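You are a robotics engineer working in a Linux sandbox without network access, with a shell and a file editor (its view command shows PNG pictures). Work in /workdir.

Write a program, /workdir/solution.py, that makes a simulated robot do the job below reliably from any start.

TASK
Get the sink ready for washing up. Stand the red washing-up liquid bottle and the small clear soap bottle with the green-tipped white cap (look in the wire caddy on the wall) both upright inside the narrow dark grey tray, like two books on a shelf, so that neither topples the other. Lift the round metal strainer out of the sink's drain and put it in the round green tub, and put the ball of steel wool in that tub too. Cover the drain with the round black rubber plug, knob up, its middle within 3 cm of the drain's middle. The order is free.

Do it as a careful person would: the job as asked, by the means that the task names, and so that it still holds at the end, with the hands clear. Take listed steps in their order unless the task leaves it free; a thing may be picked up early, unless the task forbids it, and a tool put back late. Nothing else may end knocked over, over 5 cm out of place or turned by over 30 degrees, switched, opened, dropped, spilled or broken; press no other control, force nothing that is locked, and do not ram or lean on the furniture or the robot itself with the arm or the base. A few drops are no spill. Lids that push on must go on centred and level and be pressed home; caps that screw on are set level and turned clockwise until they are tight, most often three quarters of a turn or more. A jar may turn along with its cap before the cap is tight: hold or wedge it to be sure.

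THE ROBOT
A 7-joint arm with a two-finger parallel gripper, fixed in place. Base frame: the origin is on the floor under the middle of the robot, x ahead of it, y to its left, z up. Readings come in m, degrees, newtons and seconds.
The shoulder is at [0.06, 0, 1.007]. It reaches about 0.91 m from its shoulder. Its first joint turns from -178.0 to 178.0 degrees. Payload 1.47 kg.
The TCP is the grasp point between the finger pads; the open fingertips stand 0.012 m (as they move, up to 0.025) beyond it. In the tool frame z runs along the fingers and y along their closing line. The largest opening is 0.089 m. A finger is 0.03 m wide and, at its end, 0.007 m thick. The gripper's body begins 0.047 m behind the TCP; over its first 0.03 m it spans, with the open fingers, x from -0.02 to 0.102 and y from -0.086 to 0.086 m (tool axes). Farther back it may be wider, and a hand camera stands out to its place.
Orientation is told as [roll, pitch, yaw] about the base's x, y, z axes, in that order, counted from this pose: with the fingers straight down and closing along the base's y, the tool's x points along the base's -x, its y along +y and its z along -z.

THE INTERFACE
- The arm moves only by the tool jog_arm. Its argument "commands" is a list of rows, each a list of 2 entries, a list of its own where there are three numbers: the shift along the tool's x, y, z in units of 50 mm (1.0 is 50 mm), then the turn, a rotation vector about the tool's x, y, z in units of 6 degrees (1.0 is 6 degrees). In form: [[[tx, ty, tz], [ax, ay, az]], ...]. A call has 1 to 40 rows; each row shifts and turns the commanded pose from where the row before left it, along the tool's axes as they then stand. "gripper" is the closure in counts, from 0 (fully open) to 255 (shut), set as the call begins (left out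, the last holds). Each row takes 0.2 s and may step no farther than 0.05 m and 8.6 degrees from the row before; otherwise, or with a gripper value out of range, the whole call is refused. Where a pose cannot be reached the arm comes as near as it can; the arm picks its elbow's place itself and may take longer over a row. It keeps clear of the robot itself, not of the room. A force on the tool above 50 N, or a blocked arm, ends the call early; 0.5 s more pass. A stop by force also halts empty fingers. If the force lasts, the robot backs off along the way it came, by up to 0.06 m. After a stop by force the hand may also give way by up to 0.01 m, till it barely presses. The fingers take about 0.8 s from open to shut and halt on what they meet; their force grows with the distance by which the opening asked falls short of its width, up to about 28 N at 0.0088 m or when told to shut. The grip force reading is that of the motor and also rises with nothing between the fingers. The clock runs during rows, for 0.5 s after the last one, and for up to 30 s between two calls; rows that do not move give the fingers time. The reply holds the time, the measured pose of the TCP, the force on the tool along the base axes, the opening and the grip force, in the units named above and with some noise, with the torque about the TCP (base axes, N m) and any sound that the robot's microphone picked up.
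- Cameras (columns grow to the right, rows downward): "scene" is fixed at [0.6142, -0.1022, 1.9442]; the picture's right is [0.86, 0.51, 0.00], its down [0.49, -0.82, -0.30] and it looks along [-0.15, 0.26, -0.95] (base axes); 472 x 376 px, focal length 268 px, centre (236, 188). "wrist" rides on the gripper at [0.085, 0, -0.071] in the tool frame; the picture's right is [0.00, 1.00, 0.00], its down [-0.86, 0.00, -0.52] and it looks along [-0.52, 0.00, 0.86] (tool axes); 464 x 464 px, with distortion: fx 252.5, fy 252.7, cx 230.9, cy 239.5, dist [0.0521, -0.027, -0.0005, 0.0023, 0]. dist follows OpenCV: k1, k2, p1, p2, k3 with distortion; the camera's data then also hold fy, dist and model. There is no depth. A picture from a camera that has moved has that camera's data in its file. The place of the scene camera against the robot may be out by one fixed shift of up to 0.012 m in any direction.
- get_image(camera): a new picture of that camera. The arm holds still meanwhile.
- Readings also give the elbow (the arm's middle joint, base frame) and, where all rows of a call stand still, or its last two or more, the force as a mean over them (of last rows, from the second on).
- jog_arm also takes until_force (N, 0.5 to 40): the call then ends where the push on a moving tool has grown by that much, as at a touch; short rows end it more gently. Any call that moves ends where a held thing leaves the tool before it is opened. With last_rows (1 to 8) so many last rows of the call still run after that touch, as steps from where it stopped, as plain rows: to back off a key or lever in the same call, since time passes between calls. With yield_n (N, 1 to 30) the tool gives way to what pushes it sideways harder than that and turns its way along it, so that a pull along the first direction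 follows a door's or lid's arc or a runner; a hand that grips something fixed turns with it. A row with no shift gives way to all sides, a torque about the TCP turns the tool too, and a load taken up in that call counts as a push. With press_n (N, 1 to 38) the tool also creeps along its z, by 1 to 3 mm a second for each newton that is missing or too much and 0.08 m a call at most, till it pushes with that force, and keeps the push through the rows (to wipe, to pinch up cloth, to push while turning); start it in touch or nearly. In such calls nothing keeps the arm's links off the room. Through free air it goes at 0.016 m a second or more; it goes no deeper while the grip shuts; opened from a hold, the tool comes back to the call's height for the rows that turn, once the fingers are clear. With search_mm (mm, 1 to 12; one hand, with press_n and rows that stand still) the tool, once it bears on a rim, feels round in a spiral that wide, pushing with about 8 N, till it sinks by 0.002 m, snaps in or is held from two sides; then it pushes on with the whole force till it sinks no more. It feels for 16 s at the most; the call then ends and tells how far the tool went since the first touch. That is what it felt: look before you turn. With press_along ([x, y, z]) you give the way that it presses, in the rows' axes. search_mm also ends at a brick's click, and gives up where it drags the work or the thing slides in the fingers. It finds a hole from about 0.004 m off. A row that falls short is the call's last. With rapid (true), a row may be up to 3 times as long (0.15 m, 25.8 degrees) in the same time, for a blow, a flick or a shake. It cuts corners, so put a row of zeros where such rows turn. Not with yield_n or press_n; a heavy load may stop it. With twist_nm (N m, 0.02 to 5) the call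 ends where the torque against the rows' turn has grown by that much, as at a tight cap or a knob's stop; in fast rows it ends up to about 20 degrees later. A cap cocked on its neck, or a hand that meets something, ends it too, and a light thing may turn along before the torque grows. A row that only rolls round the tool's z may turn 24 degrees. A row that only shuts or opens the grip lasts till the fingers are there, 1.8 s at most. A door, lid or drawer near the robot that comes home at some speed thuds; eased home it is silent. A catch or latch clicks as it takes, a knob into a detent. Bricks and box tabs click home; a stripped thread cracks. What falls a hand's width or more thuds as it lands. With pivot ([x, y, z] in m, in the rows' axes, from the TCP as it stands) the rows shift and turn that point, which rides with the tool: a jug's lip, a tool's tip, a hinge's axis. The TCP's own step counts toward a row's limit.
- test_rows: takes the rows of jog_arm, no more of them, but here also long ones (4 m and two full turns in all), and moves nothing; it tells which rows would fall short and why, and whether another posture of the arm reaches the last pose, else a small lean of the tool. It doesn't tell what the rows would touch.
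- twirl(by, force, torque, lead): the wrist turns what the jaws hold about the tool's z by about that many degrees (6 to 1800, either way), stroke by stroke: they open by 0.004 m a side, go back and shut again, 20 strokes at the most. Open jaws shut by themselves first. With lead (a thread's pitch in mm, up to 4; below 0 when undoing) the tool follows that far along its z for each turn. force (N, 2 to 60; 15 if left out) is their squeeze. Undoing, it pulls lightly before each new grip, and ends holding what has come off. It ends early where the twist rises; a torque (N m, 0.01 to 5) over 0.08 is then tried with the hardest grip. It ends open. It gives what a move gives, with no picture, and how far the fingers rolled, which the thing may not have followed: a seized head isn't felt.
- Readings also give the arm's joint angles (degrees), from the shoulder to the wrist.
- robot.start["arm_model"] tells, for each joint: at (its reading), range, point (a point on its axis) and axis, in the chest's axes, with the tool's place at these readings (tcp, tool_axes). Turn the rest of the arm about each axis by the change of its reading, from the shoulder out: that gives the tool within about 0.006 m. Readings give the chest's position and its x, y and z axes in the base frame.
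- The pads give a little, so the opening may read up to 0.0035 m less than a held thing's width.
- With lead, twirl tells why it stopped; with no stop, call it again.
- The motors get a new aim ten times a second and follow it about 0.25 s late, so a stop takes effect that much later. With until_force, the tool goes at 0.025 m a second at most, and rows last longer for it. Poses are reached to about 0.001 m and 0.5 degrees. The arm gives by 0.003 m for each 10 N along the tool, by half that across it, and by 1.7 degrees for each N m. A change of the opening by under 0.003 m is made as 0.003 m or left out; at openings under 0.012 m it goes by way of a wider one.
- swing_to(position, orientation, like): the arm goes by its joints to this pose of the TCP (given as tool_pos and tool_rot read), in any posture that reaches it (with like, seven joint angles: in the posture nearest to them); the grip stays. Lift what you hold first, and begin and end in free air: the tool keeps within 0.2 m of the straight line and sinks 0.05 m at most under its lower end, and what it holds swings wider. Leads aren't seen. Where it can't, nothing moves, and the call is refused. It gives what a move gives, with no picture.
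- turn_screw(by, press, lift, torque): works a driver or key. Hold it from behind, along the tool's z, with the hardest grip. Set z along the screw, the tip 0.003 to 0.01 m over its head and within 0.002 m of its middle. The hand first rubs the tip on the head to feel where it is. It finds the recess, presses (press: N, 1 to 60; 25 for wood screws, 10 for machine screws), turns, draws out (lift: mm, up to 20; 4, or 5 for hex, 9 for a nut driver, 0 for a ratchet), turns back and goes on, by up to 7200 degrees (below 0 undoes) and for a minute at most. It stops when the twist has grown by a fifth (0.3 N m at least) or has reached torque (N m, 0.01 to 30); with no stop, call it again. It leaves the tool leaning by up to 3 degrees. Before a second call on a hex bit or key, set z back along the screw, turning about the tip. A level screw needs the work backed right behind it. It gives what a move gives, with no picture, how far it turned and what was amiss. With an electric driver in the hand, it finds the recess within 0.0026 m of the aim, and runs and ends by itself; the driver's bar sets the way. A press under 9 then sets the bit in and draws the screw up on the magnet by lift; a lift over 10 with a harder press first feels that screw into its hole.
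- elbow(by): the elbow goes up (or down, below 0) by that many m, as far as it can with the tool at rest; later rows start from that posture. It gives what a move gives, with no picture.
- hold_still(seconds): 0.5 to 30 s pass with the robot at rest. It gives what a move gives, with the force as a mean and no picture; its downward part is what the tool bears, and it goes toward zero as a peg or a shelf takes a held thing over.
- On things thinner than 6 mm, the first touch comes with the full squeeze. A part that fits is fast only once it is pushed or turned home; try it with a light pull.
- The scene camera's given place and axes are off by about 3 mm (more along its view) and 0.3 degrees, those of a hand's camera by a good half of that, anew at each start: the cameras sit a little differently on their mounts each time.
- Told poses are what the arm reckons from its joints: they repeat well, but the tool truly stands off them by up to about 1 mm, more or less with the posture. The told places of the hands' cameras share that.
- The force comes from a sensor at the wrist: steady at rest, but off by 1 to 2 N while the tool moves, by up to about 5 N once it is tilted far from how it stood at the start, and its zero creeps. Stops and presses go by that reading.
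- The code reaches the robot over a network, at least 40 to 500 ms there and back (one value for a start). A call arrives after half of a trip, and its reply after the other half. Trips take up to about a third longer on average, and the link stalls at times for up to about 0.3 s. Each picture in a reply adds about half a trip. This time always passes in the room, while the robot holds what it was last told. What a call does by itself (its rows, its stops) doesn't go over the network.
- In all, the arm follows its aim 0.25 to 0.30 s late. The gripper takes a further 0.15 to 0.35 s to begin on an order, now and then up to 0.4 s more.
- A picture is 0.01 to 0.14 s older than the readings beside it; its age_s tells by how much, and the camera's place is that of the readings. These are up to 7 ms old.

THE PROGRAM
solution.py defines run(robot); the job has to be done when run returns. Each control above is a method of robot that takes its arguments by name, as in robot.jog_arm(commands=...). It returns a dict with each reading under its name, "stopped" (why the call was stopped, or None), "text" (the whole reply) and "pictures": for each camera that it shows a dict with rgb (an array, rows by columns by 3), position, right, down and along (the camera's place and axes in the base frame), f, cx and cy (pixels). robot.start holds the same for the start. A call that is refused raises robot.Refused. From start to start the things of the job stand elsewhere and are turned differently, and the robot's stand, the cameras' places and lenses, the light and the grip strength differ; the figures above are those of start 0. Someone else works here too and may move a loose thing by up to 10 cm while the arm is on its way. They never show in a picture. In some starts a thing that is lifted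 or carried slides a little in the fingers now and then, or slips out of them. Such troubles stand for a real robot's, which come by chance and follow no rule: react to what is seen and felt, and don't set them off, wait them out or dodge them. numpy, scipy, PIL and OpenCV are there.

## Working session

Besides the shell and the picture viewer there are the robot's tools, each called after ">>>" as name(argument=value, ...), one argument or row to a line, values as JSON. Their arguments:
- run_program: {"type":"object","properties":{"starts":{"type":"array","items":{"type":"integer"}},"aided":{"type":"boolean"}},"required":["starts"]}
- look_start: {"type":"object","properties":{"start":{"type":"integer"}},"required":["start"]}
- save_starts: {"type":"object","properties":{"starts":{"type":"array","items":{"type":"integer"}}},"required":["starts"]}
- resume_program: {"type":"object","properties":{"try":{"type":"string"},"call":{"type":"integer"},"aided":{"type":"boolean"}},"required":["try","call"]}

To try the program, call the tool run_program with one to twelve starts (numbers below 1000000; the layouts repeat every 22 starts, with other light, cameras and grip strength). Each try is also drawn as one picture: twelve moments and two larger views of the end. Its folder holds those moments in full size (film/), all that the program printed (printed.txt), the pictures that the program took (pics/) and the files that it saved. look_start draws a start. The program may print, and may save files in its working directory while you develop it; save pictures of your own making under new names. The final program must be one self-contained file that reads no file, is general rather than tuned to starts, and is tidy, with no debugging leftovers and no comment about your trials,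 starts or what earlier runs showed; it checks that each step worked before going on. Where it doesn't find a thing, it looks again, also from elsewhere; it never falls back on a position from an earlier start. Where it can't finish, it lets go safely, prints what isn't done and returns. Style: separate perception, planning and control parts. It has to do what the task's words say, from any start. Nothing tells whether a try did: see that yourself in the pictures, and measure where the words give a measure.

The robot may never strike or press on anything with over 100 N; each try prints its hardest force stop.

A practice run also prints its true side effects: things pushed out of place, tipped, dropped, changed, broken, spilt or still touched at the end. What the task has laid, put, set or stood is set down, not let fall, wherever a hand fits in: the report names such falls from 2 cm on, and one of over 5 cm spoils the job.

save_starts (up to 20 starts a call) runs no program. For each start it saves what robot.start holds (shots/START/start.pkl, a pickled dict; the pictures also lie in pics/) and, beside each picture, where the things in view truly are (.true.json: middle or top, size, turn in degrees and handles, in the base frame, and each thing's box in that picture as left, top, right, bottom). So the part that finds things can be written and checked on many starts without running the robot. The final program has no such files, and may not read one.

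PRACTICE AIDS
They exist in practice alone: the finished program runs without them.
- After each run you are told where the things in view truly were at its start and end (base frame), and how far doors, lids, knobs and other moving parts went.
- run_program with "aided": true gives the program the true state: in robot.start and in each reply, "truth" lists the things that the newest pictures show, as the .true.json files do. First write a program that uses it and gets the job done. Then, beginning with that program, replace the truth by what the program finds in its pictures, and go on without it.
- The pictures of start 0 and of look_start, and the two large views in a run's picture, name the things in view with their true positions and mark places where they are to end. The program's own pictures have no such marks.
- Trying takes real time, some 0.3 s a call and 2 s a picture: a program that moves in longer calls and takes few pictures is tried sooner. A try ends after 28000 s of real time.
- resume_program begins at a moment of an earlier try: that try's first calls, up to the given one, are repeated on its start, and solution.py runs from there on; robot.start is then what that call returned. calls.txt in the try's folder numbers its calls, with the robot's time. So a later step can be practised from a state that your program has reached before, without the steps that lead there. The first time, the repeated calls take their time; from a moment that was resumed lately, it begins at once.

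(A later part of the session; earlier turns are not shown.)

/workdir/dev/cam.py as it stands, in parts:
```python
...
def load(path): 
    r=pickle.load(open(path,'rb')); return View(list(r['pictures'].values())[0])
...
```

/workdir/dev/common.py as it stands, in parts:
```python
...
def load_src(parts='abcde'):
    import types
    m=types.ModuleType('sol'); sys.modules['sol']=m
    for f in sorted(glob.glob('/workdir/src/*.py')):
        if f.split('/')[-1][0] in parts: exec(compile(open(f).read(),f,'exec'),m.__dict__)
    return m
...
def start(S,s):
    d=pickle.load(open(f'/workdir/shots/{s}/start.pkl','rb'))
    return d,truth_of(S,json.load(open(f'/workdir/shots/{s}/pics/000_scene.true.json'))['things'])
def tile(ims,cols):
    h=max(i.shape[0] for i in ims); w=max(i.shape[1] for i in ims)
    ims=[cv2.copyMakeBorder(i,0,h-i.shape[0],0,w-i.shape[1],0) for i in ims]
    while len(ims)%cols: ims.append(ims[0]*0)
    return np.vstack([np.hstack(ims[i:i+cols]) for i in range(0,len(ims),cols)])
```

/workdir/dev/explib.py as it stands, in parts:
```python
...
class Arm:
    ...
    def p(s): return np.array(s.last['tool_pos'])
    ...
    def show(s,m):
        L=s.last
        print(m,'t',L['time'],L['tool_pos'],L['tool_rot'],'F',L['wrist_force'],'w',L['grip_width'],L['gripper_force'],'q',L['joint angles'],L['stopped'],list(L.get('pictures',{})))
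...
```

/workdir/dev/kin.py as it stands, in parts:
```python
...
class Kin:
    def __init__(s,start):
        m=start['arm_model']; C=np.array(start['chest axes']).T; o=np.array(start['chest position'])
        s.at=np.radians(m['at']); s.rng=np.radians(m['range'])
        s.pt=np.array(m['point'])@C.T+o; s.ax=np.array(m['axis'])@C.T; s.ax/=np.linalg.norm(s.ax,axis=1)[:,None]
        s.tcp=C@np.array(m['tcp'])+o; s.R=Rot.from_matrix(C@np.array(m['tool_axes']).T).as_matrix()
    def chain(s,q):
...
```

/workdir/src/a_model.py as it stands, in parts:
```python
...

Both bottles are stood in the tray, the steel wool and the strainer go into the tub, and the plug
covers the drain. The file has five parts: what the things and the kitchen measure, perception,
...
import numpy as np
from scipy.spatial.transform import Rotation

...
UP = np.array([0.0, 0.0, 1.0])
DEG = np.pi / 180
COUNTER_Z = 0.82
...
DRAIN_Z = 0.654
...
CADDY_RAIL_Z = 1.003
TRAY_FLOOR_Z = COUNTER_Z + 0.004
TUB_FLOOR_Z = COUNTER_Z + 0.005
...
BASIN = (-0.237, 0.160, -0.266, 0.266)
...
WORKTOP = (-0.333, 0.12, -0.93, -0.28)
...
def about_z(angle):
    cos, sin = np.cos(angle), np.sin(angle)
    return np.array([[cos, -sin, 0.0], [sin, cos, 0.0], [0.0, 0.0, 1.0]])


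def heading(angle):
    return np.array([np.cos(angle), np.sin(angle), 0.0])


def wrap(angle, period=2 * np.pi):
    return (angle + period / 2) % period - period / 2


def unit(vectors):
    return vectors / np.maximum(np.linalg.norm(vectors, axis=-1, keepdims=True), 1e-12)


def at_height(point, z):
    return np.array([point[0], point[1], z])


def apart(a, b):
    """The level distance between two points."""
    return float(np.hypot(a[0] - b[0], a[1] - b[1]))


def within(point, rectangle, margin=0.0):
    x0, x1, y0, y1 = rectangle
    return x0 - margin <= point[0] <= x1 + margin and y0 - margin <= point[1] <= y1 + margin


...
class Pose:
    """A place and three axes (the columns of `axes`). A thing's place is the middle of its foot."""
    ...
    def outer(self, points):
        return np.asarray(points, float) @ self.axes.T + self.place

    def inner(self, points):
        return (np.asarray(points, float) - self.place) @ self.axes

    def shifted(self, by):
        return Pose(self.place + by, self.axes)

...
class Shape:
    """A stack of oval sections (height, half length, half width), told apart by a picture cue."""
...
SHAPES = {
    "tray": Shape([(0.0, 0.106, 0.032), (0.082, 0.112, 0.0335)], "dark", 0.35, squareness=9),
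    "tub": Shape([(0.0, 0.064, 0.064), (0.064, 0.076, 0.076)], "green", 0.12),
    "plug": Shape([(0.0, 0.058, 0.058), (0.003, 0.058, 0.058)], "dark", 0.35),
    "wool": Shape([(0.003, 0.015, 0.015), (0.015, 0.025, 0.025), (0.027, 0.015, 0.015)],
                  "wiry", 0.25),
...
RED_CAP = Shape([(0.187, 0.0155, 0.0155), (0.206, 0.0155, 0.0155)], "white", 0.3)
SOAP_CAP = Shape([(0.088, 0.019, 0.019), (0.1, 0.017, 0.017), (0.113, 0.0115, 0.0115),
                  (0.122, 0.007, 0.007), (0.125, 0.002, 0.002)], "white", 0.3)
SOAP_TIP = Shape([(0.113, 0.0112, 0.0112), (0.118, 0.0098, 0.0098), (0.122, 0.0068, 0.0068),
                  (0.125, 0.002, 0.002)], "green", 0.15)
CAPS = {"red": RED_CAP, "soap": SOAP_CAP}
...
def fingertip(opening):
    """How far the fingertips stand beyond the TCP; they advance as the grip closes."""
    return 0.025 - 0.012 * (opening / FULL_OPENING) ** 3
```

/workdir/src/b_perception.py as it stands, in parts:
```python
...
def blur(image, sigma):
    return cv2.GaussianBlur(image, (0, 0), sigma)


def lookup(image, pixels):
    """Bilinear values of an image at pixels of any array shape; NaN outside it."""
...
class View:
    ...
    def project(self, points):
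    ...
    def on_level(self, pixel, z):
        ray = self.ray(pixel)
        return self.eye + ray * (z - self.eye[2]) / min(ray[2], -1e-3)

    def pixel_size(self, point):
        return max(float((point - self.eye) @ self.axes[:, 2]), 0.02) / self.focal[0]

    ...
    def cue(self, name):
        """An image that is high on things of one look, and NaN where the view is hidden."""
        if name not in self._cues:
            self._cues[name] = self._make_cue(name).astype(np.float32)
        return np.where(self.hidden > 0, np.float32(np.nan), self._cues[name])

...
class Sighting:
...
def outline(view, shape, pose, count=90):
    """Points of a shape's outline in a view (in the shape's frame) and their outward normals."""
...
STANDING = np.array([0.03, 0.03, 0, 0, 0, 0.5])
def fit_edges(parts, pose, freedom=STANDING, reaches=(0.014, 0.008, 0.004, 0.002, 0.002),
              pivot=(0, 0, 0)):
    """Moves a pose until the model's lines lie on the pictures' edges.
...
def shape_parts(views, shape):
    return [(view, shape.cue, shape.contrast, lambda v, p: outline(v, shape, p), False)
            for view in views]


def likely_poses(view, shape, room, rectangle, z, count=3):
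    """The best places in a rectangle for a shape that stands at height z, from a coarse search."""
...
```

```bash
cd /workdir && cat >> src/b_perception.py <<'E'
def solidity(view, shape, pose):
    """How evenly the cue fills an outline, times how free of it the surroundings are."""
    points, normals = outline(view, shape, pose, 48)
    rim = view.project(pose.outer(points))
    middle, image = rim.mean(axis=0), view.cue(shape.cue)
    pixel = view.pixel_size(pose.place)
    inside = lookup(image, [middle + share * (rim - middle) for share in (0.3, 0.55, 0.8)])
    outside = lookup(image, [rim + normals * (2 + gap / pixel) for gap in (0.004, 0.011, 0.018)])
    inside, outside = inside[np.isfinite(inside)], outside[np.isfinite(outside)]
    if min(len(inside), len(outside)) < 12:
        return 0.0
    high, low = np.median(inside), np.median(outside)
    split = low + min(0.5 * (high - low), 1.2 * shape.contrast)
    return float(np.clip((high - low) / shape.contrast, 0, 1)
                 * np.mean(inside > split) * np.mean(outside < split))


def fit_shape(view, shape, pose):
    """Fits a standing shape near a pose; the merit also tells how well its inside looks right."""
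    sighting = fit_edges(shape_parts([view], shape), pose)
    return replace(sighting, support=sighting.support * solidity(view, shape, sighting.pose) ** 0.7)


def fit_red(view, pose, freedom=STANDING, reaches=(0.012, 0.006, 0.003, 0.002, 0.002)):
    """Fits the red bottle's body and its white cap together."""
    sighting = Sighting(pose, 0.0, 0.0)
    for stage in (reaches[:2], reaches[2:]):
        body = view.without(sighting.pose.outer(RED_CAP.points * [1.2, 1.2, 1]))
        parts = shape_parts([body], SHAPES["red"]) + [(
            view, "white", RED_CAP.contrast, lambda v, p: outline(v, RED_CAP, p, 36), False)]
        sighting = fit_edges(parts, sighting.pose, freedom, stage, pivot=(0, 0, 0.196))
    return sighting


def find_red(view, room, rectangle, z):
    """Sightings of the red bottle standing at height z, each tried at several turns."""
    return [fit_red(view, Pose(pose.place, about_z(turn) @ pose.axes))
            for pose in likely_poses(view, SHAPES["red"], room, rectangle, z, count=2)
            for turn in np.arange(3) * np.pi / 3]


def green_spots(view):
    """Middles and radii (pixels) of the compact green spots in a view."""
    green = np.nan_to_num(view.cue("green")) > 0.17
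    green = cv2.morphologyEx(green.astype(np.uint8), cv2.MORPH_OPEN, np.ones((3, 3), np.uint8))
    spots = []
    for contour in cv2.findContours(green, cv2.RETR_EXTERNAL, cv2.CHAIN_APPROX_NONE)[0]:
        middle, radius = cv2.minEnclosingCircle(contour)
        if radius > 2 and cv2.contourArea(contour) > 0.4 * np.pi * radius ** 2:
            spots.append((np.array(middle), radius))
    return spots


def find_soap(view, room, rectangle, z):
    """Sightings of the soap bottle standing at height z, by its green tip on a white cap."""
    sightings = []
    for middle, radius in green_spots(view):
        tip = view.on_level(middle, z + 0.117)
        if within(room.inner(tip), rectangle, 0.02) and 0.007 < radius * view.pixel_size(tip) < 0.016:
            sighting = fit_edges(shape_parts([view], SOAP_TIP), Pose(at_height(tip, z)),
                                 STANDING * [1, 1, 0, 0, 0, 0], (0.004, 0.002, 0.002))
            collar = sighting.pose.outer(SOAP_CAP.rings[1] * [0.95, 0.95, 1])
            collar = view.project(collar[np.argsort(np.linalg.norm(collar - view.eye, axis=1))[:12]])
            tint = np.abs(lookup(view.cue("green"), collar)) + np.maximum(lookup(view.cue("red"), collar), 0)
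            sightings.append(replace(sighting, support=sighting.support * np.mean(~(tint > 0.15))))
    return sightings


def soap_yaw_scores(views, place, yaws):
    """How well the clear bottle's faint outline shows in the views at each turn."""
    scores = np.zeros(len(yaws))
    for view in views:
        view = view.without(Pose(place).outer(SOAP_CAP.points))
        grey = view.cue("grey")
        for k, yaw in enumerate(yaws):
            pose = Pose(place, about_z(yaw))
            points, normals = outline(view, SHAPES["soap"], pose)
            pixels = view.project(pose.outer(points))
            along = normals[:, ::-1] * [1, -1]
            across, lengthwise = (
                np.stack([lookup(grey, pixels + (d + 1) * way) - lookup(grey, pixels + (d - 1) * way)
                          for d in (-1.5, 0, 1.5)]) for way in (normals, along))
            grain = (across ** 2 - lengthwise ** 2) / (across ** 2 + lengthwise ** 2 + 0.05 ** 2)
            if np.isfinite(grain).any():
                scores[k] += np.nanmean(grain)
    return scores / len(views)


def find_rings(view, guess, radii, reach):
    """The common middle of shiny rings on the level of `guess`, and how clearly they show."""
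    step, half = 0.001, reach + radii[1] + 0.012
    frame = Pose(at_height(guess, 0))
    plan = view.plan("grey", frame, (-half, half, -half, half), guess[2], step)
    turn = np.linspace(0, 2 * np.pi, 36, endpoint=False)
    ways = np.c_[np.cos(turn), np.sin(turn)]
    middle = np.zeros(2)
    for grid, span in ((0.003, reach), (0.001, 0.005)):
        gy, gx = np.gradient(blur(plan, 0.5 + 0.3 * grid / step))
        grain = (gx + 1j * gy) ** 2 / (gx ** 2 + gy ** 2 + 0.02 ** 2)
        ticks = np.arange(-span, span + grid / 2, grid)
        middles = middle + np.stack(np.meshgrid(ticks, ticks), axis=-1).reshape(-1, 2)
        cells = (middles[:, None, None] + np.arange(*radii, 0.7 * grid)[:, None, None] * ways + half) / step
        radial = (lookup(grain.real.astype(np.float32), cells) * np.cos(2 * turn)
                  + lookup(grain.imag.astype(np.float32), cells) * np.sin(2 * turn))
        share = np.nansum(radial, axis=2) / np.maximum(np.isfinite(radial).sum(axis=2), 26)
        scores = np.mean(np.maximum(share, 0) ** 4, axis=1) ** 0.25
        middle = middles[np.argmax(scores)]
    return guess + [*middle, 0], float(scores.max())


def mesh_share(view, middle):
    """The share of a small level disc that shows the strainer's fine pattern of holes."""
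    plan = view.plan("grey", Pose(at_height(middle, 0)), (-0.024, 0.024, -0.024, 0.024), middle[2], 0.001)
    if np.isfinite(plan).mean() < 0.4:
        return 0.0
    filled = np.where(np.isfinite(plan), plan, np.nanmedian(plan))
    rough = np.sqrt(blur((filled - blur(filled, 2.0)) ** 2, 2.5))
    return float(np.mean(rough[np.isfinite(plan)] > 0.04))


def find_strainer(view, room, rectangle, z):
    """The sighting of the strainer with its foot at height z, by its round flange and its mesh."""
    x0, x1, y0, y1 = rectangle
    guess = room.outer([(x0 + x1) / 2, (y0 + y1) / 2, z + 0.025])
    middle, clarity = find_rings(view, guess, (0.040, 0.051), max(x1 - x0, y1 - y0) / 2)
    support = min(1.0, clarity / 0.75) * min(1.0, mesh_share(view, at_height(middle, z + 0.003)) / 0.6)
    return [Sighting(Pose(at_height(middle, z)), support, 1.0)]


def find_thing(view, name, room, rectangle, z):
    """The best sighting of a thing that stands at height z within a rectangle, or None."""
    finders = {"red": find_red, "soap": find_soap, "strainer": find_strainer}
    if name in finders:
        sightings = finders[name](view, room, rectangle, z)
    else:
        shape = SHAPES[name]
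        if name == "wool" and z == TUB_FLOOR_Z:
            shape = Shape(shape.sections, "ungreen", SHAPES["tub"].contrast)
        sightings = [fit_shape(view, shape, pose) for pose in likely_poses(view, shape, room, rectangle, z)]
    return max(sightings, key=lambda sighting: sighting.merit, default=None)


E
cat > src/c_planning.py <<'E'
# ======================================================================================
# Planning
# ======================================================================================

def hand_axes(azimuth, lean):
    """Tool axes with the fingers leaning from straight down to an azimuth, camera uppermost."""
    z = heading(azimuth) * np.sin(lean) - UP * np.cos(lean)
    x = heading(azimuth) * np.cos(lean) + UP * np.sin(lean)
    return np.stack([x, np.cross(z, x), z], axis=1)


def between(a, b, share):
    turn = Rotation.from_matrix(b.axes @ a.axes.T).as_rotvec()
    return Pose(a.place + share * (b.place - a.place),
                Rotation.from_rotvec(share * turn).as_matrix() @ a.axes)


class Kinematics:
    """The arm's model; every method works on many postures at once."""

    def __init__(self, start):
        model = start["arm_model"]
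        chest = Pose(np.array(start["chest position"], float), np.array(start["chest axes"], float).T)
        self.rest, self.limits = np.radians(model["at"]), np.radians(model["range"])
        self.points = chest.outer(model["point"])
        self.axes = unit(np.array(model["axis"]) @ chest.axes.T)
        self.tool = Pose(chest.outer(model["tcp"]),
                         Rotation.from_matrix(chest.axes @ np.array(model["tool_axes"]).T).as_matrix())

    def azimuth(self, point):
        """The direction from the shoulder to a point."""
        return float(np.arctan2(point[1] - self.points[0, 1], point[0] - self.points[0, 0]))

    def chain(self, joints):
        """The joints' points and axes, and the tool's place and axes."""
        turn, shift = np.tile(np.eye(3), (len(joints), 1, 1)), np.zeros((len(joints), 3))
        points, axes = [], []
        for point, axis, angle in zip(self.points, self.axes, (joints - self.rest).T):
            points.append(turn @ point + shift)
            axes.append(turn @ axis)
            turn = turn @ Rotation.from_rotvec(angle[:, None] * axis).as_matrix()
            shift = points[-1] - turn @ point
        return np.stack(points, 1), np.stack(axes, 1), turn @ self.tool.place + shift, turn @ self.tool.axes

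    def solve(self, poses):
        """Elbow-up postures for tool poses, and which of them truly reach their pose."""
        places, goals = np.array([p.place for p in poses]), np.array([p.axes for p in poses])
        joints = np.tile(np.radians([0.0, 15, 0, 100, 0, 50, 0]), (len(poses), 1))
        joints[:, 0] = [self.azimuth(p.outer([0, 0, -0.24])) for p in poses]
        joints[:, 6] = 0.8 * wrap(joints[:, 0] - np.arctan2(goals[:, 0, 1], -goals[:, 1, 1]))
        unwanted = np.array([0, 0, 0.35, 0, 0.12, 0, 0.03])
        for count in range(45):
            points, axes, place, turn = self.chain(joints)
            twist = Rotation.from_matrix(goals @ turn.transpose(0, 2, 1)).as_rotvec()
            miss = np.concatenate([places - place, 0.25 * twist], axis=1)
            jacobian = np.concatenate([np.cross(axes, place[:, None] - points), 0.25 * axes], axis=2)
            inverse = jacobian @ np.linalg.inv(jacobian.transpose(0, 2, 1) @ jacobian + 1e-4 * np.eye(6))
            relax = -unwanted * joints * (2.0 if count < 36 else 0.0)
            rest = miss - np.einsum("nij,ni->nj", jacobian, relax)
            step = relax + np.einsum("nij,nj->ni", inverse, rest)
            step *= np.minimum(1, 0.3 / (np.abs(step).max(axis=1, keepdims=True) + 1e-9))
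            joints = np.clip(joints + step, self.limits[:, 0] + 8 * DEG, self.limits[:, 1] - 8 * DEG)
            joints[:, 3] = np.maximum(joints[:, 3], 36 * DEG)
        return joints, np.linalg.norm(miss, axis=1) < 5e-4

    def spheres(self, joints, extra):
        """Balls that fill the arm, and further ones (x, y, z, radius) that ride with the tool."""
        points, axes, place, turn = self.chain(joints)
        elbow, wrist, flange = points[:, 3], points[:, 5], points[:, 6]
        forearm = wrist - 0.14 * axes[:, 4]
        balls = [(elbow + d * axes[:, 3], 0.06) for d in (-0.06, 0.02)]
        balls += [(elbow + share * (forearm - elbow), 0.055) for share in (0.35, 0.7, 1.0)]
        balls += [(wrist - d * axes[:, 4] - 0.06 * axes[:, 5], 0.04) for d in (0.05, 0.1)]
        balls += [(wrist + d * axes[:, 5], 0.049) for d in (-0.065, -0.035, 0.0, 0.03)]
        balls += [(flange + d * axes[:, 6], 0.045) for d in (-0.115, -0.075, -0.035, 0.005, 0.04)]
        centres = np.concatenate([np.stack([centre for centre, _ in balls], axis=1),
                                  np.einsum("nij,kj->nki", turn, extra[:, :3]) + place[:, None]], axis=1)
        return centres, np.concatenate([[radius for _, radius in balls], extra[:, 3]])


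@dataclass(frozen=True)
class Load:
    """A thing in the hand, and its pose in the tool's frame."""
    name: str
    pose: Pose


def hand_balls(opening, fingers=True, load=None):
    """Balls (x, y, z, radius) in the tool's frame that fill the hand, its camera and its load."""
    balls = [(0.085, 0, -0.075, 0.028), (0.06, 0, -0.1, 0.03)]
    for side in (-1, 1):
        balls += [(0, side * 0.018, -0.07, 0.026), (0, side * (opening / 4 + 0.046), -0.058, 0.019)]
        if fingers:
            balls += [(0, side * (opening / 2 + 0.01), -0.025, 0.018)]
            balls += [(x, side * (opening / 2 + 0.003), fingertip(opening) - 0.008, 0.009)
                      for x in (-0.008, 0.008)]
    if load:
        shape = SHAPES[load.name]
        radius = min(shape.height / 2, shape.half[1], 0.012)
        for z in np.linspace(radius, max(shape.height - radius, radius), 1 + int(shape.height / 0.035)):
            for way in np.arange(8) * np.pi / 4:
                spot = heading(way) * [*(shape.half - radius), 0] + z * UP
                balls.append((*load.pose.outer(spot), radius + 0.002))
    return np.array(balls)


class Obstacles:
    """The fixed kitchen and the loose things, as boxes, rods and upright cylinders."""

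    def __init__(self, room, things):
        self.room, self.things = room, things
        x0, x1, y0, y1 = BASIN
        front, wall = WORKTOP[0], 0.255
        blocks = np.array([
            (front, x0, -2, 2, 0, COUNTER_Z + 0.003), (x1 - 0.015, wall, -2, 2, 0, COUNTER_Z + 0.003),
            (front, wall, -2, y0 + 0.015, 0, COUNTER_Z), (front, wall, y1 - 0.015, 2, 0, COUNTER_Z),
            (front, wall, -2, 2, 0, DRAIN_Z - 0.005),           # the basin's floor
            (wall, 1, -2, 2, 0, 1.07), (0.29, 1, -2, 2, 0, 3),  # wall and window
            (0.25, 1, 0.16, 2, 0, 3), (0.25, 1, -2, -0.28, 0, 3),   # curtains
            (0.163, wall, 0.008, 0.26, 0.9, CADDY_RAIL_Z),      # caddy
            (0.165, 0.2, -0.33, -0.215, 1.03, 1.31),            # towel
            (0.058, 0.2, -0.595, -0.345, 0.8, 0.87),            # utensil holder: pan
            (0.095, 0.2, -0.595, -0.345, 0.8, 1.05),            # utensil holder: rack
            (0.19, wall, -0.69, -0.31, 0.8, 1.08),              # cutting board
            (-0.33, 0.0, -0.93, -0.865, 0.8, 0.885),            # bottle brush
            (-0.12, wall, -1.5, -0.97, 0.8, 0.96),              # dish rack
            (0.12, 0.22, 0.1, 0.27, 0.8, 0.86),                 # soap dish
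            (-0.15, wall, 0.45, 1.2, 0.8, 1.1),                 # pots and paper roll
        ], float)
        self.boxes = [(Pose(block.reshape(3, 2).mean(axis=1)), np.diff(block.reshape(3, 2)).ravel() / 2)
                      for block in blocks]
        self.rods = [
            ((0.17, -2, 1.3), (0.17, 2, 1.3), 0.012),                   # rail
            ((0.155, 0.145, 1.135), (0.165, 0.135, 1.32), 0.024),       # hanging brush
            ((0.163, -0.128, 0.97), (0.163, -0.128, 1.06), 0.033),      # mixer
            ((0.163, -0.128, 1.075), (0.095, -0.187, 1.088), 0.018),    # its lever
            ((0.21, -0.21, 1.01), (0.21, -0.05, 1.01), 0.03),           # its pipes
            ((0.163, -0.128, 0.965), (0.03, -0.245, 0.985), 0.018),     # spout
            ((0.02, -0.252, 0.975), (0.02, -0.252, 0.915), 0.022),      # its outlet
            ((0.13, 0.26, 0.84), (0.11, 0.25, 0.99), 0.045),            # filter tap
        ]
        self.cylinders = [((0.103, -0.807, COUNTER_Z), 0.145, 0.125)]   # colander
        for name, pose in things.items():
            shape, pose = SHAPES[name], room.inverse() @ pose
            if shape.is_round:
                self.cylinders.append((pose.place, shape.half[0], shape.height + 0.005))
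            else:
                height = shape.sections[-2, 0] if name in CAPS else shape.height
                self.boxes.append((pose @ Pose(UP * height / 2), np.array([*shape.half, height / 2])))
            if name in CAPS:
                self.rods.append((pose.outer(UP * height), pose.outer(UP * (CAPS[name].height - 0.012)), 0.02))

    def without(self, *names):
        return Obstacles(self.room, {k: pose for k, pose in self.things.items() if k not in names})

    def distance(self, points):
        points = self.room.inner(points)
        least = np.full(points.shape[:-1], np.inf)
        excesses = [np.abs(pose.inner(points)) - half for pose, half in self.boxes]
        excesses += [np.stack([np.linalg.norm(points[..., :2] - foot[:2], axis=-1) - radius,
                               points[..., 2] - foot[2] - height], axis=-1)
                     for foot, radius, height in self.cylinders]
        for excess in excesses:
            least = np.minimum(least, np.linalg.norm(np.maximum(excess, 0), axis=-1)
                               + np.minimum(excess.max(axis=-1), 0))
        for a, b, radius in self.rods:
            along, offset = np.subtract(b, a), points - a
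            share = np.clip(offset @ along / (along @ along), 0, 1)
            least = np.minimum(least, np.linalg.norm(offset - share[..., None] * along, axis=-1) - radius)
        return least


@dataclass(frozen=True)
class Grip:
    """How a thing is taken from above."""
    low: float          # the fingers' lowest corner, above the thing's foot
    bite: float         # the middle of the held part, above that corner
    width: float        # of the held part
    opening: float      # on the way in
    release: float      # opening when letting go
    lift: float         # straight up, to get it clear
    leans: tuple        # degrees, the most liked first


GRIPS = {
    "soap": Grip(0.090, 0.011, 0.032, 0.064, 0.052, 0.074, (37, 42, 48)),
    "red": Grip(0.188, 0.008, 0.031, 0.070, 0.056, 0.030, (25, 20, 30, 15, 36, 8)),
    "wool": Grip(0.003, 0.012, 0.050, 0.082, 0.058, 0.060, (20, 25, 15, 30, 8, 35, 40)),
    "strainer": Grip(0.005, 0.016, 0.008, 0.032, 0.024, 0.065, (15, 20, 10, 25, 30, 35)),
    "plug": Grip(0.014, 0.011, 0.017, 0.058, 0.040, 0.040, (8, 0, 15, 22)),
}
HOVER = 0.075


def grasp_pose(grip, thing, azimuth, lean):
    """The tool pose that has a standing thing's axis in the middle of the pads."""
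    axes, slope = hand_axes(azimuth, lean), max(np.tan(lean), 1e-6)
    near, far = -grip.bite * slope, min(grip.bite / slope, 0.03 / np.cos(lean) - grip.bite * slope)
    corner = thing.place + grip.low * UP - heading(azimuth) * (near + far) / 2
    return Pose(corner - axes @ [-0.015, 0, fingertip(grip.width)], axes)


def approach_pose(name, grasp):
    """Where the hand waits and looks before it goes in."""
    return grasp.shifted(-0.06 * grasp.axes[:, 2] + 0.02 * UP if name == "soap" else HOVER * UP)


@dataclass(frozen=True)
class Goal:
    """A pose in which to set a thing down, and how far above it the way in begins."""
    pose: Pose
    rise: float
    cost: float = 0.0


class Planner:
    """Chooses grasps, places to look from, and ways between poses."""

    def __init__(self, start):
        self.arm = Kinematics(start)

    def clearance(self, joints, obstacles, balls):
        centres, radii = self.arm.spheres(joints, balls)
        return (obstacles.distance(centres) - radii).min(axis=1)

    def strain(self, poses, obstacles, balls):
        """A cost for each tool pose: high near obstacles or the arm's limits, inf where it can't be."""
        joints, reached = self.arm.solve(poses)
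        gap = self.clearance(joints, obstacles, balls)
        cost = (3 * np.maximum(1 - gap / 0.035, 0) ** 2
                + np.maximum(60 * DEG - joints[:, 3], 0) ** 2 / (20 * DEG) ** 2
                + np.maximum(joints[:, 3] - 150 * DEG, 0) ** 2 / (15 * DEG) ** 2
                + joints ** 2 @ [0, 0, 0.3, 0, 0.15, 0, 0.05])
        return np.where(reached & (gap > 0.002), cost, np.inf)

    def stroke_strain(self, pairs, obstacles, opening):
        """The cost of short straight strokes, each given by its two ends."""
        cost = self.strain([pose for pair in pairs for pose in pair], obstacles,
                           hand_balls(opening, fingers=False))
        return cost.reshape(-1, 2).max(axis=1)

    def placings(self, name, helds, goals, obstacles):
        """For each pose of a thing in the tool's frame: the least cost of setting it down, and where."""
        options = []
        for index, held in enumerate(helds):
            for goal in goals:
                tool = goal.pose @ held.inverse()
                facing = np.arctan2(tool.axes[0, 1], -tool.axes[1, 1])
                if SHAPES[name].is_round:
                    turns = self.arm.azimuth(tool.place) - facing + np.arange(-60, 61, 15) * DEG
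                else:
                    turns = (0.0, np.pi)
                for turn in turns:
                    pose = Pose(goal.pose.place, about_z(turn) @ goal.pose.axes)
                    options.append((index, replace(goal, pose=pose), pose @ held.inverse()))
        around = obstacles.without(name, "tub") if name in ("wool", "strainer") else obstacles.without(name)
        costs = self.stroke_strain([(tool, tool.shifted(goal.rise * UP)) for _, goal, tool in options],
                                   around, GRIPS[name].release)
        best = [(np.inf, None)] * len(helds)
        for cost, (index, goal, _) in zip(costs, options):
            if cost + goal.cost < best[index][0]:
                best[index] = (cost + goal.cost, goal)
        return best

    def transfer(self, name, goals, obstacles):
        """The cost and the (azimuth, lean) of the best grasp from which a goal can be reached."""
        thing, grip = obstacles.things[name], GRIPS[name]
        azimuths = self.arm.azimuth(thing.place) + np.arange(-120, 121, 10) * DEG
        angles = [(azimuth, lean * DEG) for lean in grip.leans for azimuth in azimuths]
        grasps = [grasp_pose(grip, thing, *pair) for pair in angles]
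        around = obstacles.without(name)
        costs = np.maximum(*(self.stroke_strain(
            [(grasp, end(grasp)) for grasp in grasps], around, opening) for end, opening in (
                (lambda grasp: approach_pose(name, grasp), grip.opening),
                (lambda grasp: grasp.shifted(grip.lift * UP), grip.width))))
        costs += np.repeat(0.06 * np.arange(len(grip.leans)), len(azimuths))
        chosen = np.flatnonzero(np.isfinite(costs))
        if SHAPES[name].is_round:
            chosen = np.argmin(costs.reshape(len(grip.leans), -1), axis=1) + np.arange(0, len(costs), len(azimuths))
        if len(chosen) == 0:
            return np.inf, None
        placings = self.placings(name, [grasps[k].inverse() @ thing for k in chosen], goals, obstacles)
        totals = costs[chosen] + [cost for cost, _ in placings]
        best = int(np.argmin(totals))
        return totals[best], angles[chosen[best]] if np.isfinite(totals[best]) else None

    def vantage(self, target, distance, mount, obstacles, balls, turn=0.0, slant=0.0, held=None):
        """A tool pose that shows a point from about `slant` off straight above, or None.

        `turn` is the liked azimuth, counted from the arm's own direction. With `held` (the tool's
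        axes now) the tool only turns about the vertical, and the point shows above the load.
        """
        sight = Rotation.from_rotvec([0, (12 if held is None else 27) * DEG, 0]).apply(mount.axes[:, 2])
        poses, costs = [], []
        for swing, far, lean in product(np.arange(-45, 46, 15) * DEG, (1.0, 0.85, 1.2, 1.45),
                                        np.arange(10, 81, 7) * DEG if held is None else [None]):
            azimuth = self.arm.azimuth(target) + turn + swing
            axes = (hand_axes(azimuth, lean) if held is None
                    else about_z(azimuth - np.arctan2(held[0, 1], -held[1, 1])) @ held)
            way = axes @ sight
            poses.append(Pose(target - far * distance * way - axes @ mount.place, axes))
            costs.append(((np.arccos(-way[2]) - slant) / (22 * DEG)) ** 2 + (swing / (40 * DEG)) ** 2
                         + (np.log(far) / 0.3) ** 2)
        costs = costs + self.strain(poses, obstacles, balls)
        return poses[np.argmin(costs)] if np.isfinite(costs.min()) else None

    def route(self, joints, tool, goal, obstacles, balls, load=None):
        """Postures to swing through, one after the other, to a tool pose; None if there is no way."""
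        aside = np.cross(UP, unit(goal.place - tool.place + 1e-6))
        top = max(tool.place[2], goal.place[2])
        stops = [end.shifted(rise * UP - back * heading(self.arm.azimuth(end.place)))
                 for end in (tool, goal) for rise, back in product((0, 0.04, 0.09, 0.16, 0.24), (0, 0.08))
                 if rise or back]
        for share, shift, z in product((0.25, 0.5, 0.75), (-0.12, 0, 0.12), (0.96, 1.04, 1.12, 1.2, top)):
            middle = between(tool, goal, share)
            stops.append(Pose(at_height(middle.place + shift * aside, z), middle.axes))
        postures, reached = self.arm.solve([goal] + stops)
        if not reached[0]:
            return None
        reached[1:] &= self.clearance(postures[1:], obstacles, balls) > 0.02
        nodes = np.vstack([joints, postures[reached]])
        least_gap = min(0.01, self.clearance(nodes[:2], obstacles, balls).min() - 0.003)
        lengths = 0.5 + np.linalg.norm((nodes[:, None] - nodes) * [2, 2, 1, 1.5, 0.5, 0.7, 0.4], axis=2)
        costs, checked = lengths.copy(), set()
        for _ in range(400):
            path = shortest_path(costs)
            if path is None:
                return None
            fresh = [leg for leg in zip(path, path[1:]) if leg not in checked]
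            if not fresh:
                return nodes[path[1:]]
            for a, b in fresh:
                checked |= {(a, b), (b, a)}
                costs[a, b] = costs[b, a] = lengths[a, b] + self.leg_risk(
                    nodes[a], nodes[b], obstacles, balls, load, least_gap)
        return None

    def leg_risk(self, a, b, obstacles, balls, load, least_gap):
        """What a swing between two postures costs in near misses, and in tilting or baring a load."""
        joints = np.linspace(a, b, 6 + int(np.abs(b - a).max() / (2.5 * DEG)))
        gap = self.clearance(joints, obstacles, balls)
        _, _, places, axes = self.arm.chain(joints)
        if gap.min() < least_gap or places[:, 2].min() < places[[0, -1], 2].min() - 0.04:
            return np.inf
        steps = np.linalg.norm(np.diff(places, axis=0), axis=1) + 0.002
        risk = 60 * np.maximum(1 - gap / 0.04, 0) ** 2
        if load:
            ups = axes[:, 2]
            wobble = np.linalg.norm(ups - np.linspace(ups[0], ups[-1], len(ups)), axis=1)
            overhang = WORKTOP[0] + 0.06 - obstacles.room.inner(places)[:, 0]
            risk += 2 * (wobble / (5 * DEG)) ** 2 + 150 * np.maximum(overhang, 0)
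            risk += 15 * np.maximum(places[:, 2] - COUNTER_Z - 0.1, 0)
        return float(steps @ (risk[1:] + risk[:-1]) / 2)


def shortest_path(costs):
    """The cheapest chain of nodes from node 0 to node 1, or None."""
    totals, before = dijkstra(np.where(np.isfinite(costs), costs, 0), indices=0, return_predecessors=True)
    if not np.isfinite(totals[1]):
        return None
    path = [1]
    while path[0] != 0:
        path.insert(0, int(before[path[0]]))
    return path


def goals_for(name, things, room, side):
    """Where a thing may be set down. `side` (1 or -1) tells the soap's end of the tray."""
    if name == "plug":
        return [Goal(Pose(at_height(room.place, DRAIN_Z)), 0.05)]
    if name in CAPS:
        tray = things["tray"]
        along = tray.axes[:, 0] * np.sign(tray.axes[:, 0] @ room.axes[:, 1] + 1e-9) * side
        place = at_height(tray.place + along * (0.05 if name == "soap" else -0.044), TRAY_FLOOR_Z)
        return [Goal(Pose(place, about_z(tray.yaw)), 0.094)]
    tub = at_height(things["tub"].place, TUB_FLOOR_Z)
    if name == "wool":
        ways = np.arctan2(tub[1], tub[0]) + np.array([0, -45, 45]) * DEG
        return [Goal(Pose(tub + 0.031 * heading(way)), 0.078, 0.1 * k) for k, way in enumerate(ways)]
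    wool = things.get("wool")
    away = unit(at_height(tub - wool.place, 0)) if wool and apart(wool.place, tub) < 0.07 else 0 * UP
    return [Goal(Pose(tub + 0.014 * away), 0.076)]


E
sed -i 's/^from scipy.spatial.transform import Rotation/from scipy.sparse.csgraph import dijkstra\nfrom scipy.spatial.transform import Rotation/' src/a_model.py
cat > dev/t5.py <<'E'
from common import *
S=load_src('abc')
for s in range(22):
    d,T=start(S,s); room=T.pop('drain'); P=S.Planner(d); t0=time.time()
    for side in (1,-1):
        th=dict(T); line='%2d side %2d'%(s,side)
        for n in ['soap','red','wool','strainer','plug']:
            g=S.goals_for(n,th,room,side); c,a=P.transfer(n,g,S.Obstacles(room,th))
            line+=' | %s %5.2f'%(n[:4],c)+(' az%4.0f l%2.0f'%(np.degrees(a[0]-room.yaw),np.degrees(a[1])) if a else ' '*11)
            th[n]=g[0].pose
        print(line,'%.1fs'%(time.time()-t0))
E
cd dev; python3 t5.py
```

```text
 0 side  1 | soap  1.71 az  41 l48 | red  0.07 az -81 l25 | wool  2.63 az  -8 l20 | stra  0.00 az   9 l15 | plug  0.00 az -52 l 8 0.9s
 0 side -1 | soap  1.70 az  41 l48 | red  0.06 az -81 l25 | wool  2.01 az -88 l20 | stra  0.00 az   9 l15 | plug  0.00 az -52 l 8 1.8s
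 1 side  1 | soap  1.66 az  18 l48 | red  0.11 az -89 l25 | wool  0.78 az  -1 l35 | stra  0.02 az   5 l15 | plug  0.00 az -50 l 8 0.9s
 1 side -1 | soap  2.04 az  28 l37 | red  0.10 az -89 l25 | wool  0.78 az  -1 l35 | stra  0.02 az   5 l15 | plug  0.00 az -50 l 8 1.8s
 2 side  1 | soap  1.87 az  14 l48 | red  0.01 az -73 l25 | wool  1.59 az  -6 l40 | stra  0.06 az  -0 l20 | plug  0.00 az -60 l 8 0.9s
 2 side -1 | soap  1.87 az  44 l48 | red  0.00 az -63 l25 | wool  1.59 az  -6 l40 | stra  0.06 az  -0 l20 | plug  0.00 az -60 l 8 1.7s
 3 side  1 | soap  1.69 az  13 l37 | red  0.14 az -39 l25 | wool  0.83 az -79 l40 | stra  0.02 az  -0 l15 | plug  0.00 az -61 l 8 0.9s
 3 side -1 | soap  1.49 az  43 l48 | red  0.16 az   1 l25 | wool  0.57 az -79 l40 | stra  0.02 az  -0 l15 | plug  0.00 az -61 l 8 1.7s
 4 side  1 | soap  1.53 az  27 l42 | red  0.09 az -91 l25 | wool  1.56 az -71 l40 | stra  0.12 az  15 l20 | plug  0.00 az -44 l 8 0.9s
 4 side -1 | soap  2.13 az  27 l42 | red  0.08 az -81 l25 | wool  0.88 az -91 l30 | stra  0.12 az  15 l20 | plug  0.00 az -44 l 8 1.8s
 5 side  1 | soap  1.72 az  22 l48 | red  0.16 az -24 l25 | wool  1.40 az -60 l35 | stra  0.00 az  11 l15 | plug  0.00 az -51 l 8 0.9s
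 5 side -1 | soap  2.09 az  32 l48 | red  0.16 az -84 l25 | wool  1.40 az -60 l35 | stra  0.00 az  11 l15 | plug  0.00 az -51 l 8 1.8s
 6 side  1 | soap  1.70 az  24 l48 | red  0.15 az-116 l25 | wool  2.71 az  -6 l35 | stra  0.51 az -40 l25 | plug  0.00 az -52 l 8 0.9s
 6 side -1 | soap  3.07 az  14 l37 | red  0.06 az -86 l25 | wool  2.71 az  -6 l35 | stra  0.51 az -40 l25 | plug  0.00 az -52 l 8 1.8s
 7 side  1 | soap  1.74 az  38 l48 | red  0.01 az -77 l25 | wool  0.45 az  -5 l35 | stra  0.00 az   6 l15 | plug  0.00 az -45 l 8 0.9s
 7 side -1 | soap  2.69 az  48 l48 | red  0.01 az -67 l25 | wool  0.45 az  -5 l35 | stra  0.00 az   6 l15 | plug  0.00 az -45 l 8 1.8s
 8 side  1 | soap  1.72 az  21 l48 | red  0.13 az -81 l25 | wool  1.92 az  23 l35 | stra  0.00 az  23 l15 | plug  0.06 az -28 l 0 0.9s
 8 side -1 | soap  2.04 az  21 l48 | red  0.11 az -81 l25 | wool  1.92 az  23 l35 | stra  0.00 az  23 l15 | plug  0.06 az -28 l 0 1.8s
 9 side  1 | soap  1.65 az  16 l48 | red  0.10 az -33 l25 | wool  0.62 az   1 l40 | stra  0.00 az  17 l15 | plug  0.07 az -41 l 0 0.9s
 9 side -1 | soap  1.75 az  36 l48 | red  0.12 az -33 l25 | wool  0.62 az   1 l40 | stra  0.00 az  17 l15 | plug  0.07 az -41 l 0 1.8s
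10 side  1 | soap  1.50 az  45 l48 | red  0.11 az -91 l25 | wool   inf            | stra  0.00 az  17 l15 | plug  0.06 az -54 l 0 0.9s
10 side -1 | soap  1.48 az  35 l48 | red  0.10 az -91 l25 | wool   inf            | stra  0.00 az  17 l15 | plug  0.06 az -54 l 0 1.9s
11 side  1 | soap  1.83 az  22 l48 | red  0.04 az -40 l25 | wool  3.07 az  28 l30 | stra  0.00 az  11 l15 | plug  0.00 az -53 l 8 0.9s
11 side -1 | soap  1.87 az  52 l48 | red  0.06 az -40 l25 | wool  1.67 az-102 l15 | stra  0.00 az  11 l15 | plug  0.00 az -53 l 8 1.8s
12 side  1 | soap  1.95 az  28 l48 | red  0.12 az -44 l25 | wool  1.17 az   6 l35 | stra  0.02 az   6 l15 | plug  0.00 az -52 l 8 0.9s
12 side -1 | soap  1.87 az  48 l48 | red  0.14 az -34 l25 | wool  1.17 az   6 l35 | stra  0.02 az   6 l15 | plug  0.00 az -52 l 8 1.8s
13 side  1 | soap  1.68 az  22 l48 | red  0.04 az -86 l25 | wool  2.15 az   2 l30 | stra  0.00 az  11 l15 | plug  0.00 az -58 l 8 0.9s
13 side -1 | soap  1.84 az  42 l48 | red  0.03 az -86 l25 | wool  2.15 az   2 l30 | stra  0.00 az  11 l15 | plug  0.00 az -58 l 8 1.8s
14 side  1 | soap  2.15 az  38 l37 | red  0.09 az -78 l25 | wool  0.96 az -68 l25 | stra  0.00 az   6 l15 | plug  0.00 az -54 l 8 0.9s
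14 side -1 | soap  2.31 az  48 l42 | red  0.09 az -88 l25 | wool  0.40 az -88 l20 | stra  0.00 az   6 l15 | plug  0.00 az -54 l 8 1.8s
15 side  1 | soap  1.88 az  28 l48 | red  0.13 az -70 l30 | wool  1.04 az -68 l35 | stra  0.34 az  45 l25 | plug  0.00 az -43 l 8 0.9s
15 side -1 | soap  1.64 az  28 l48 | red  0.01 az -70 l25 | wool  0.96 az -68 l35 | stra  0.34 az  45 l25 | plug  0.00 az -43 l 8 1.8s
16 side  1 | soap  1.52 az  24 l42 | red  0.14 az -97 l25 | wool  2.53 az  -8 l40 | stra  0.00 az  -0 l15 | plug  0.01 az -55 l 8 0.9s
16 side -1 | soap  2.45 az  14 l37 | red  0.13 az-107 l25 | wool  1.02 az -48 l30 | stra  0.00 az  -0 l15 | plug  0.03 az -65 l 8 1.8s
17 side  1 | soap  1.66 az  18 l48 | red  0.10 az -89 l25 | wool   inf            | stra  0.01 az   5 l15 | plug  0.04 az -60 l 8 0.9s
17 side -1 | soap  2.34 az  48 l48 | red  0.10 az -99 l25 | wool  2.56 az -61 l25 | stra  0.01 az   5 l15 | plug  0.02 az -50 l 8 1.7s
18 side  1 | soap  1.69 az  18 l48 | red  0.01 az -80 l25 | wool  1.11 az   6 l35 | stra  0.09 az  16 l20 | plug  0.00 az -58 l 8 0.9s
18 side -1 | soap  1.73 az  28 l48 | red  0.00 az -70 l25 | wool  0.82 az -24 l35 | stra  0.09 az  16 l20 | plug  0.00 az -58 l 8 1.8s
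19 side  1 | soap  1.51 az  24 l42 | red  0.00 az -70 l25 | wool  1.26 az -76 l40 | stra  0.35 az -40 l25 | plug  0.00 az -61 l 8 0.9s
19 side -1 | soap  1.46 az  24 l42 | red  0.00 az -70 l25 | wool  1.18 az -86 l30 | stra  0.35 az -40 l25 | plug  0.00 az -61 l 8 1.7s
20 side  1 | soap  1.75 az  22 l48 | red  0.13 az -92 l25 | wool  0.87 az   8 l25 | stra  0.00 az  11 l15 | plug  0.06 az -92 l 8 0.9s
20 side -1 | soap  2.05 az  32 l37 | red  0.11 az -92 l25 | wool  0.71 az-102 l25 | stra  0.00 az  11 l15 | plug  0.06 az -92 l 8 1.8s
21 side  1 | soap  1.61 az  17 l48 | red  0.24 az-108 l30 | wool  2.81 az  -8 l40 | stra  0.31 az  45 l25 | plug  0.00 az -43 l 8 0.9s
21 side -1 | soap  2.74 az  17 l42 | red  0.05 az -78 l25 | wool  2.81 az  -8 l40 | stra  0.31 az  45 l25 | plug  0.00 az -43 l 8 1.7s
```

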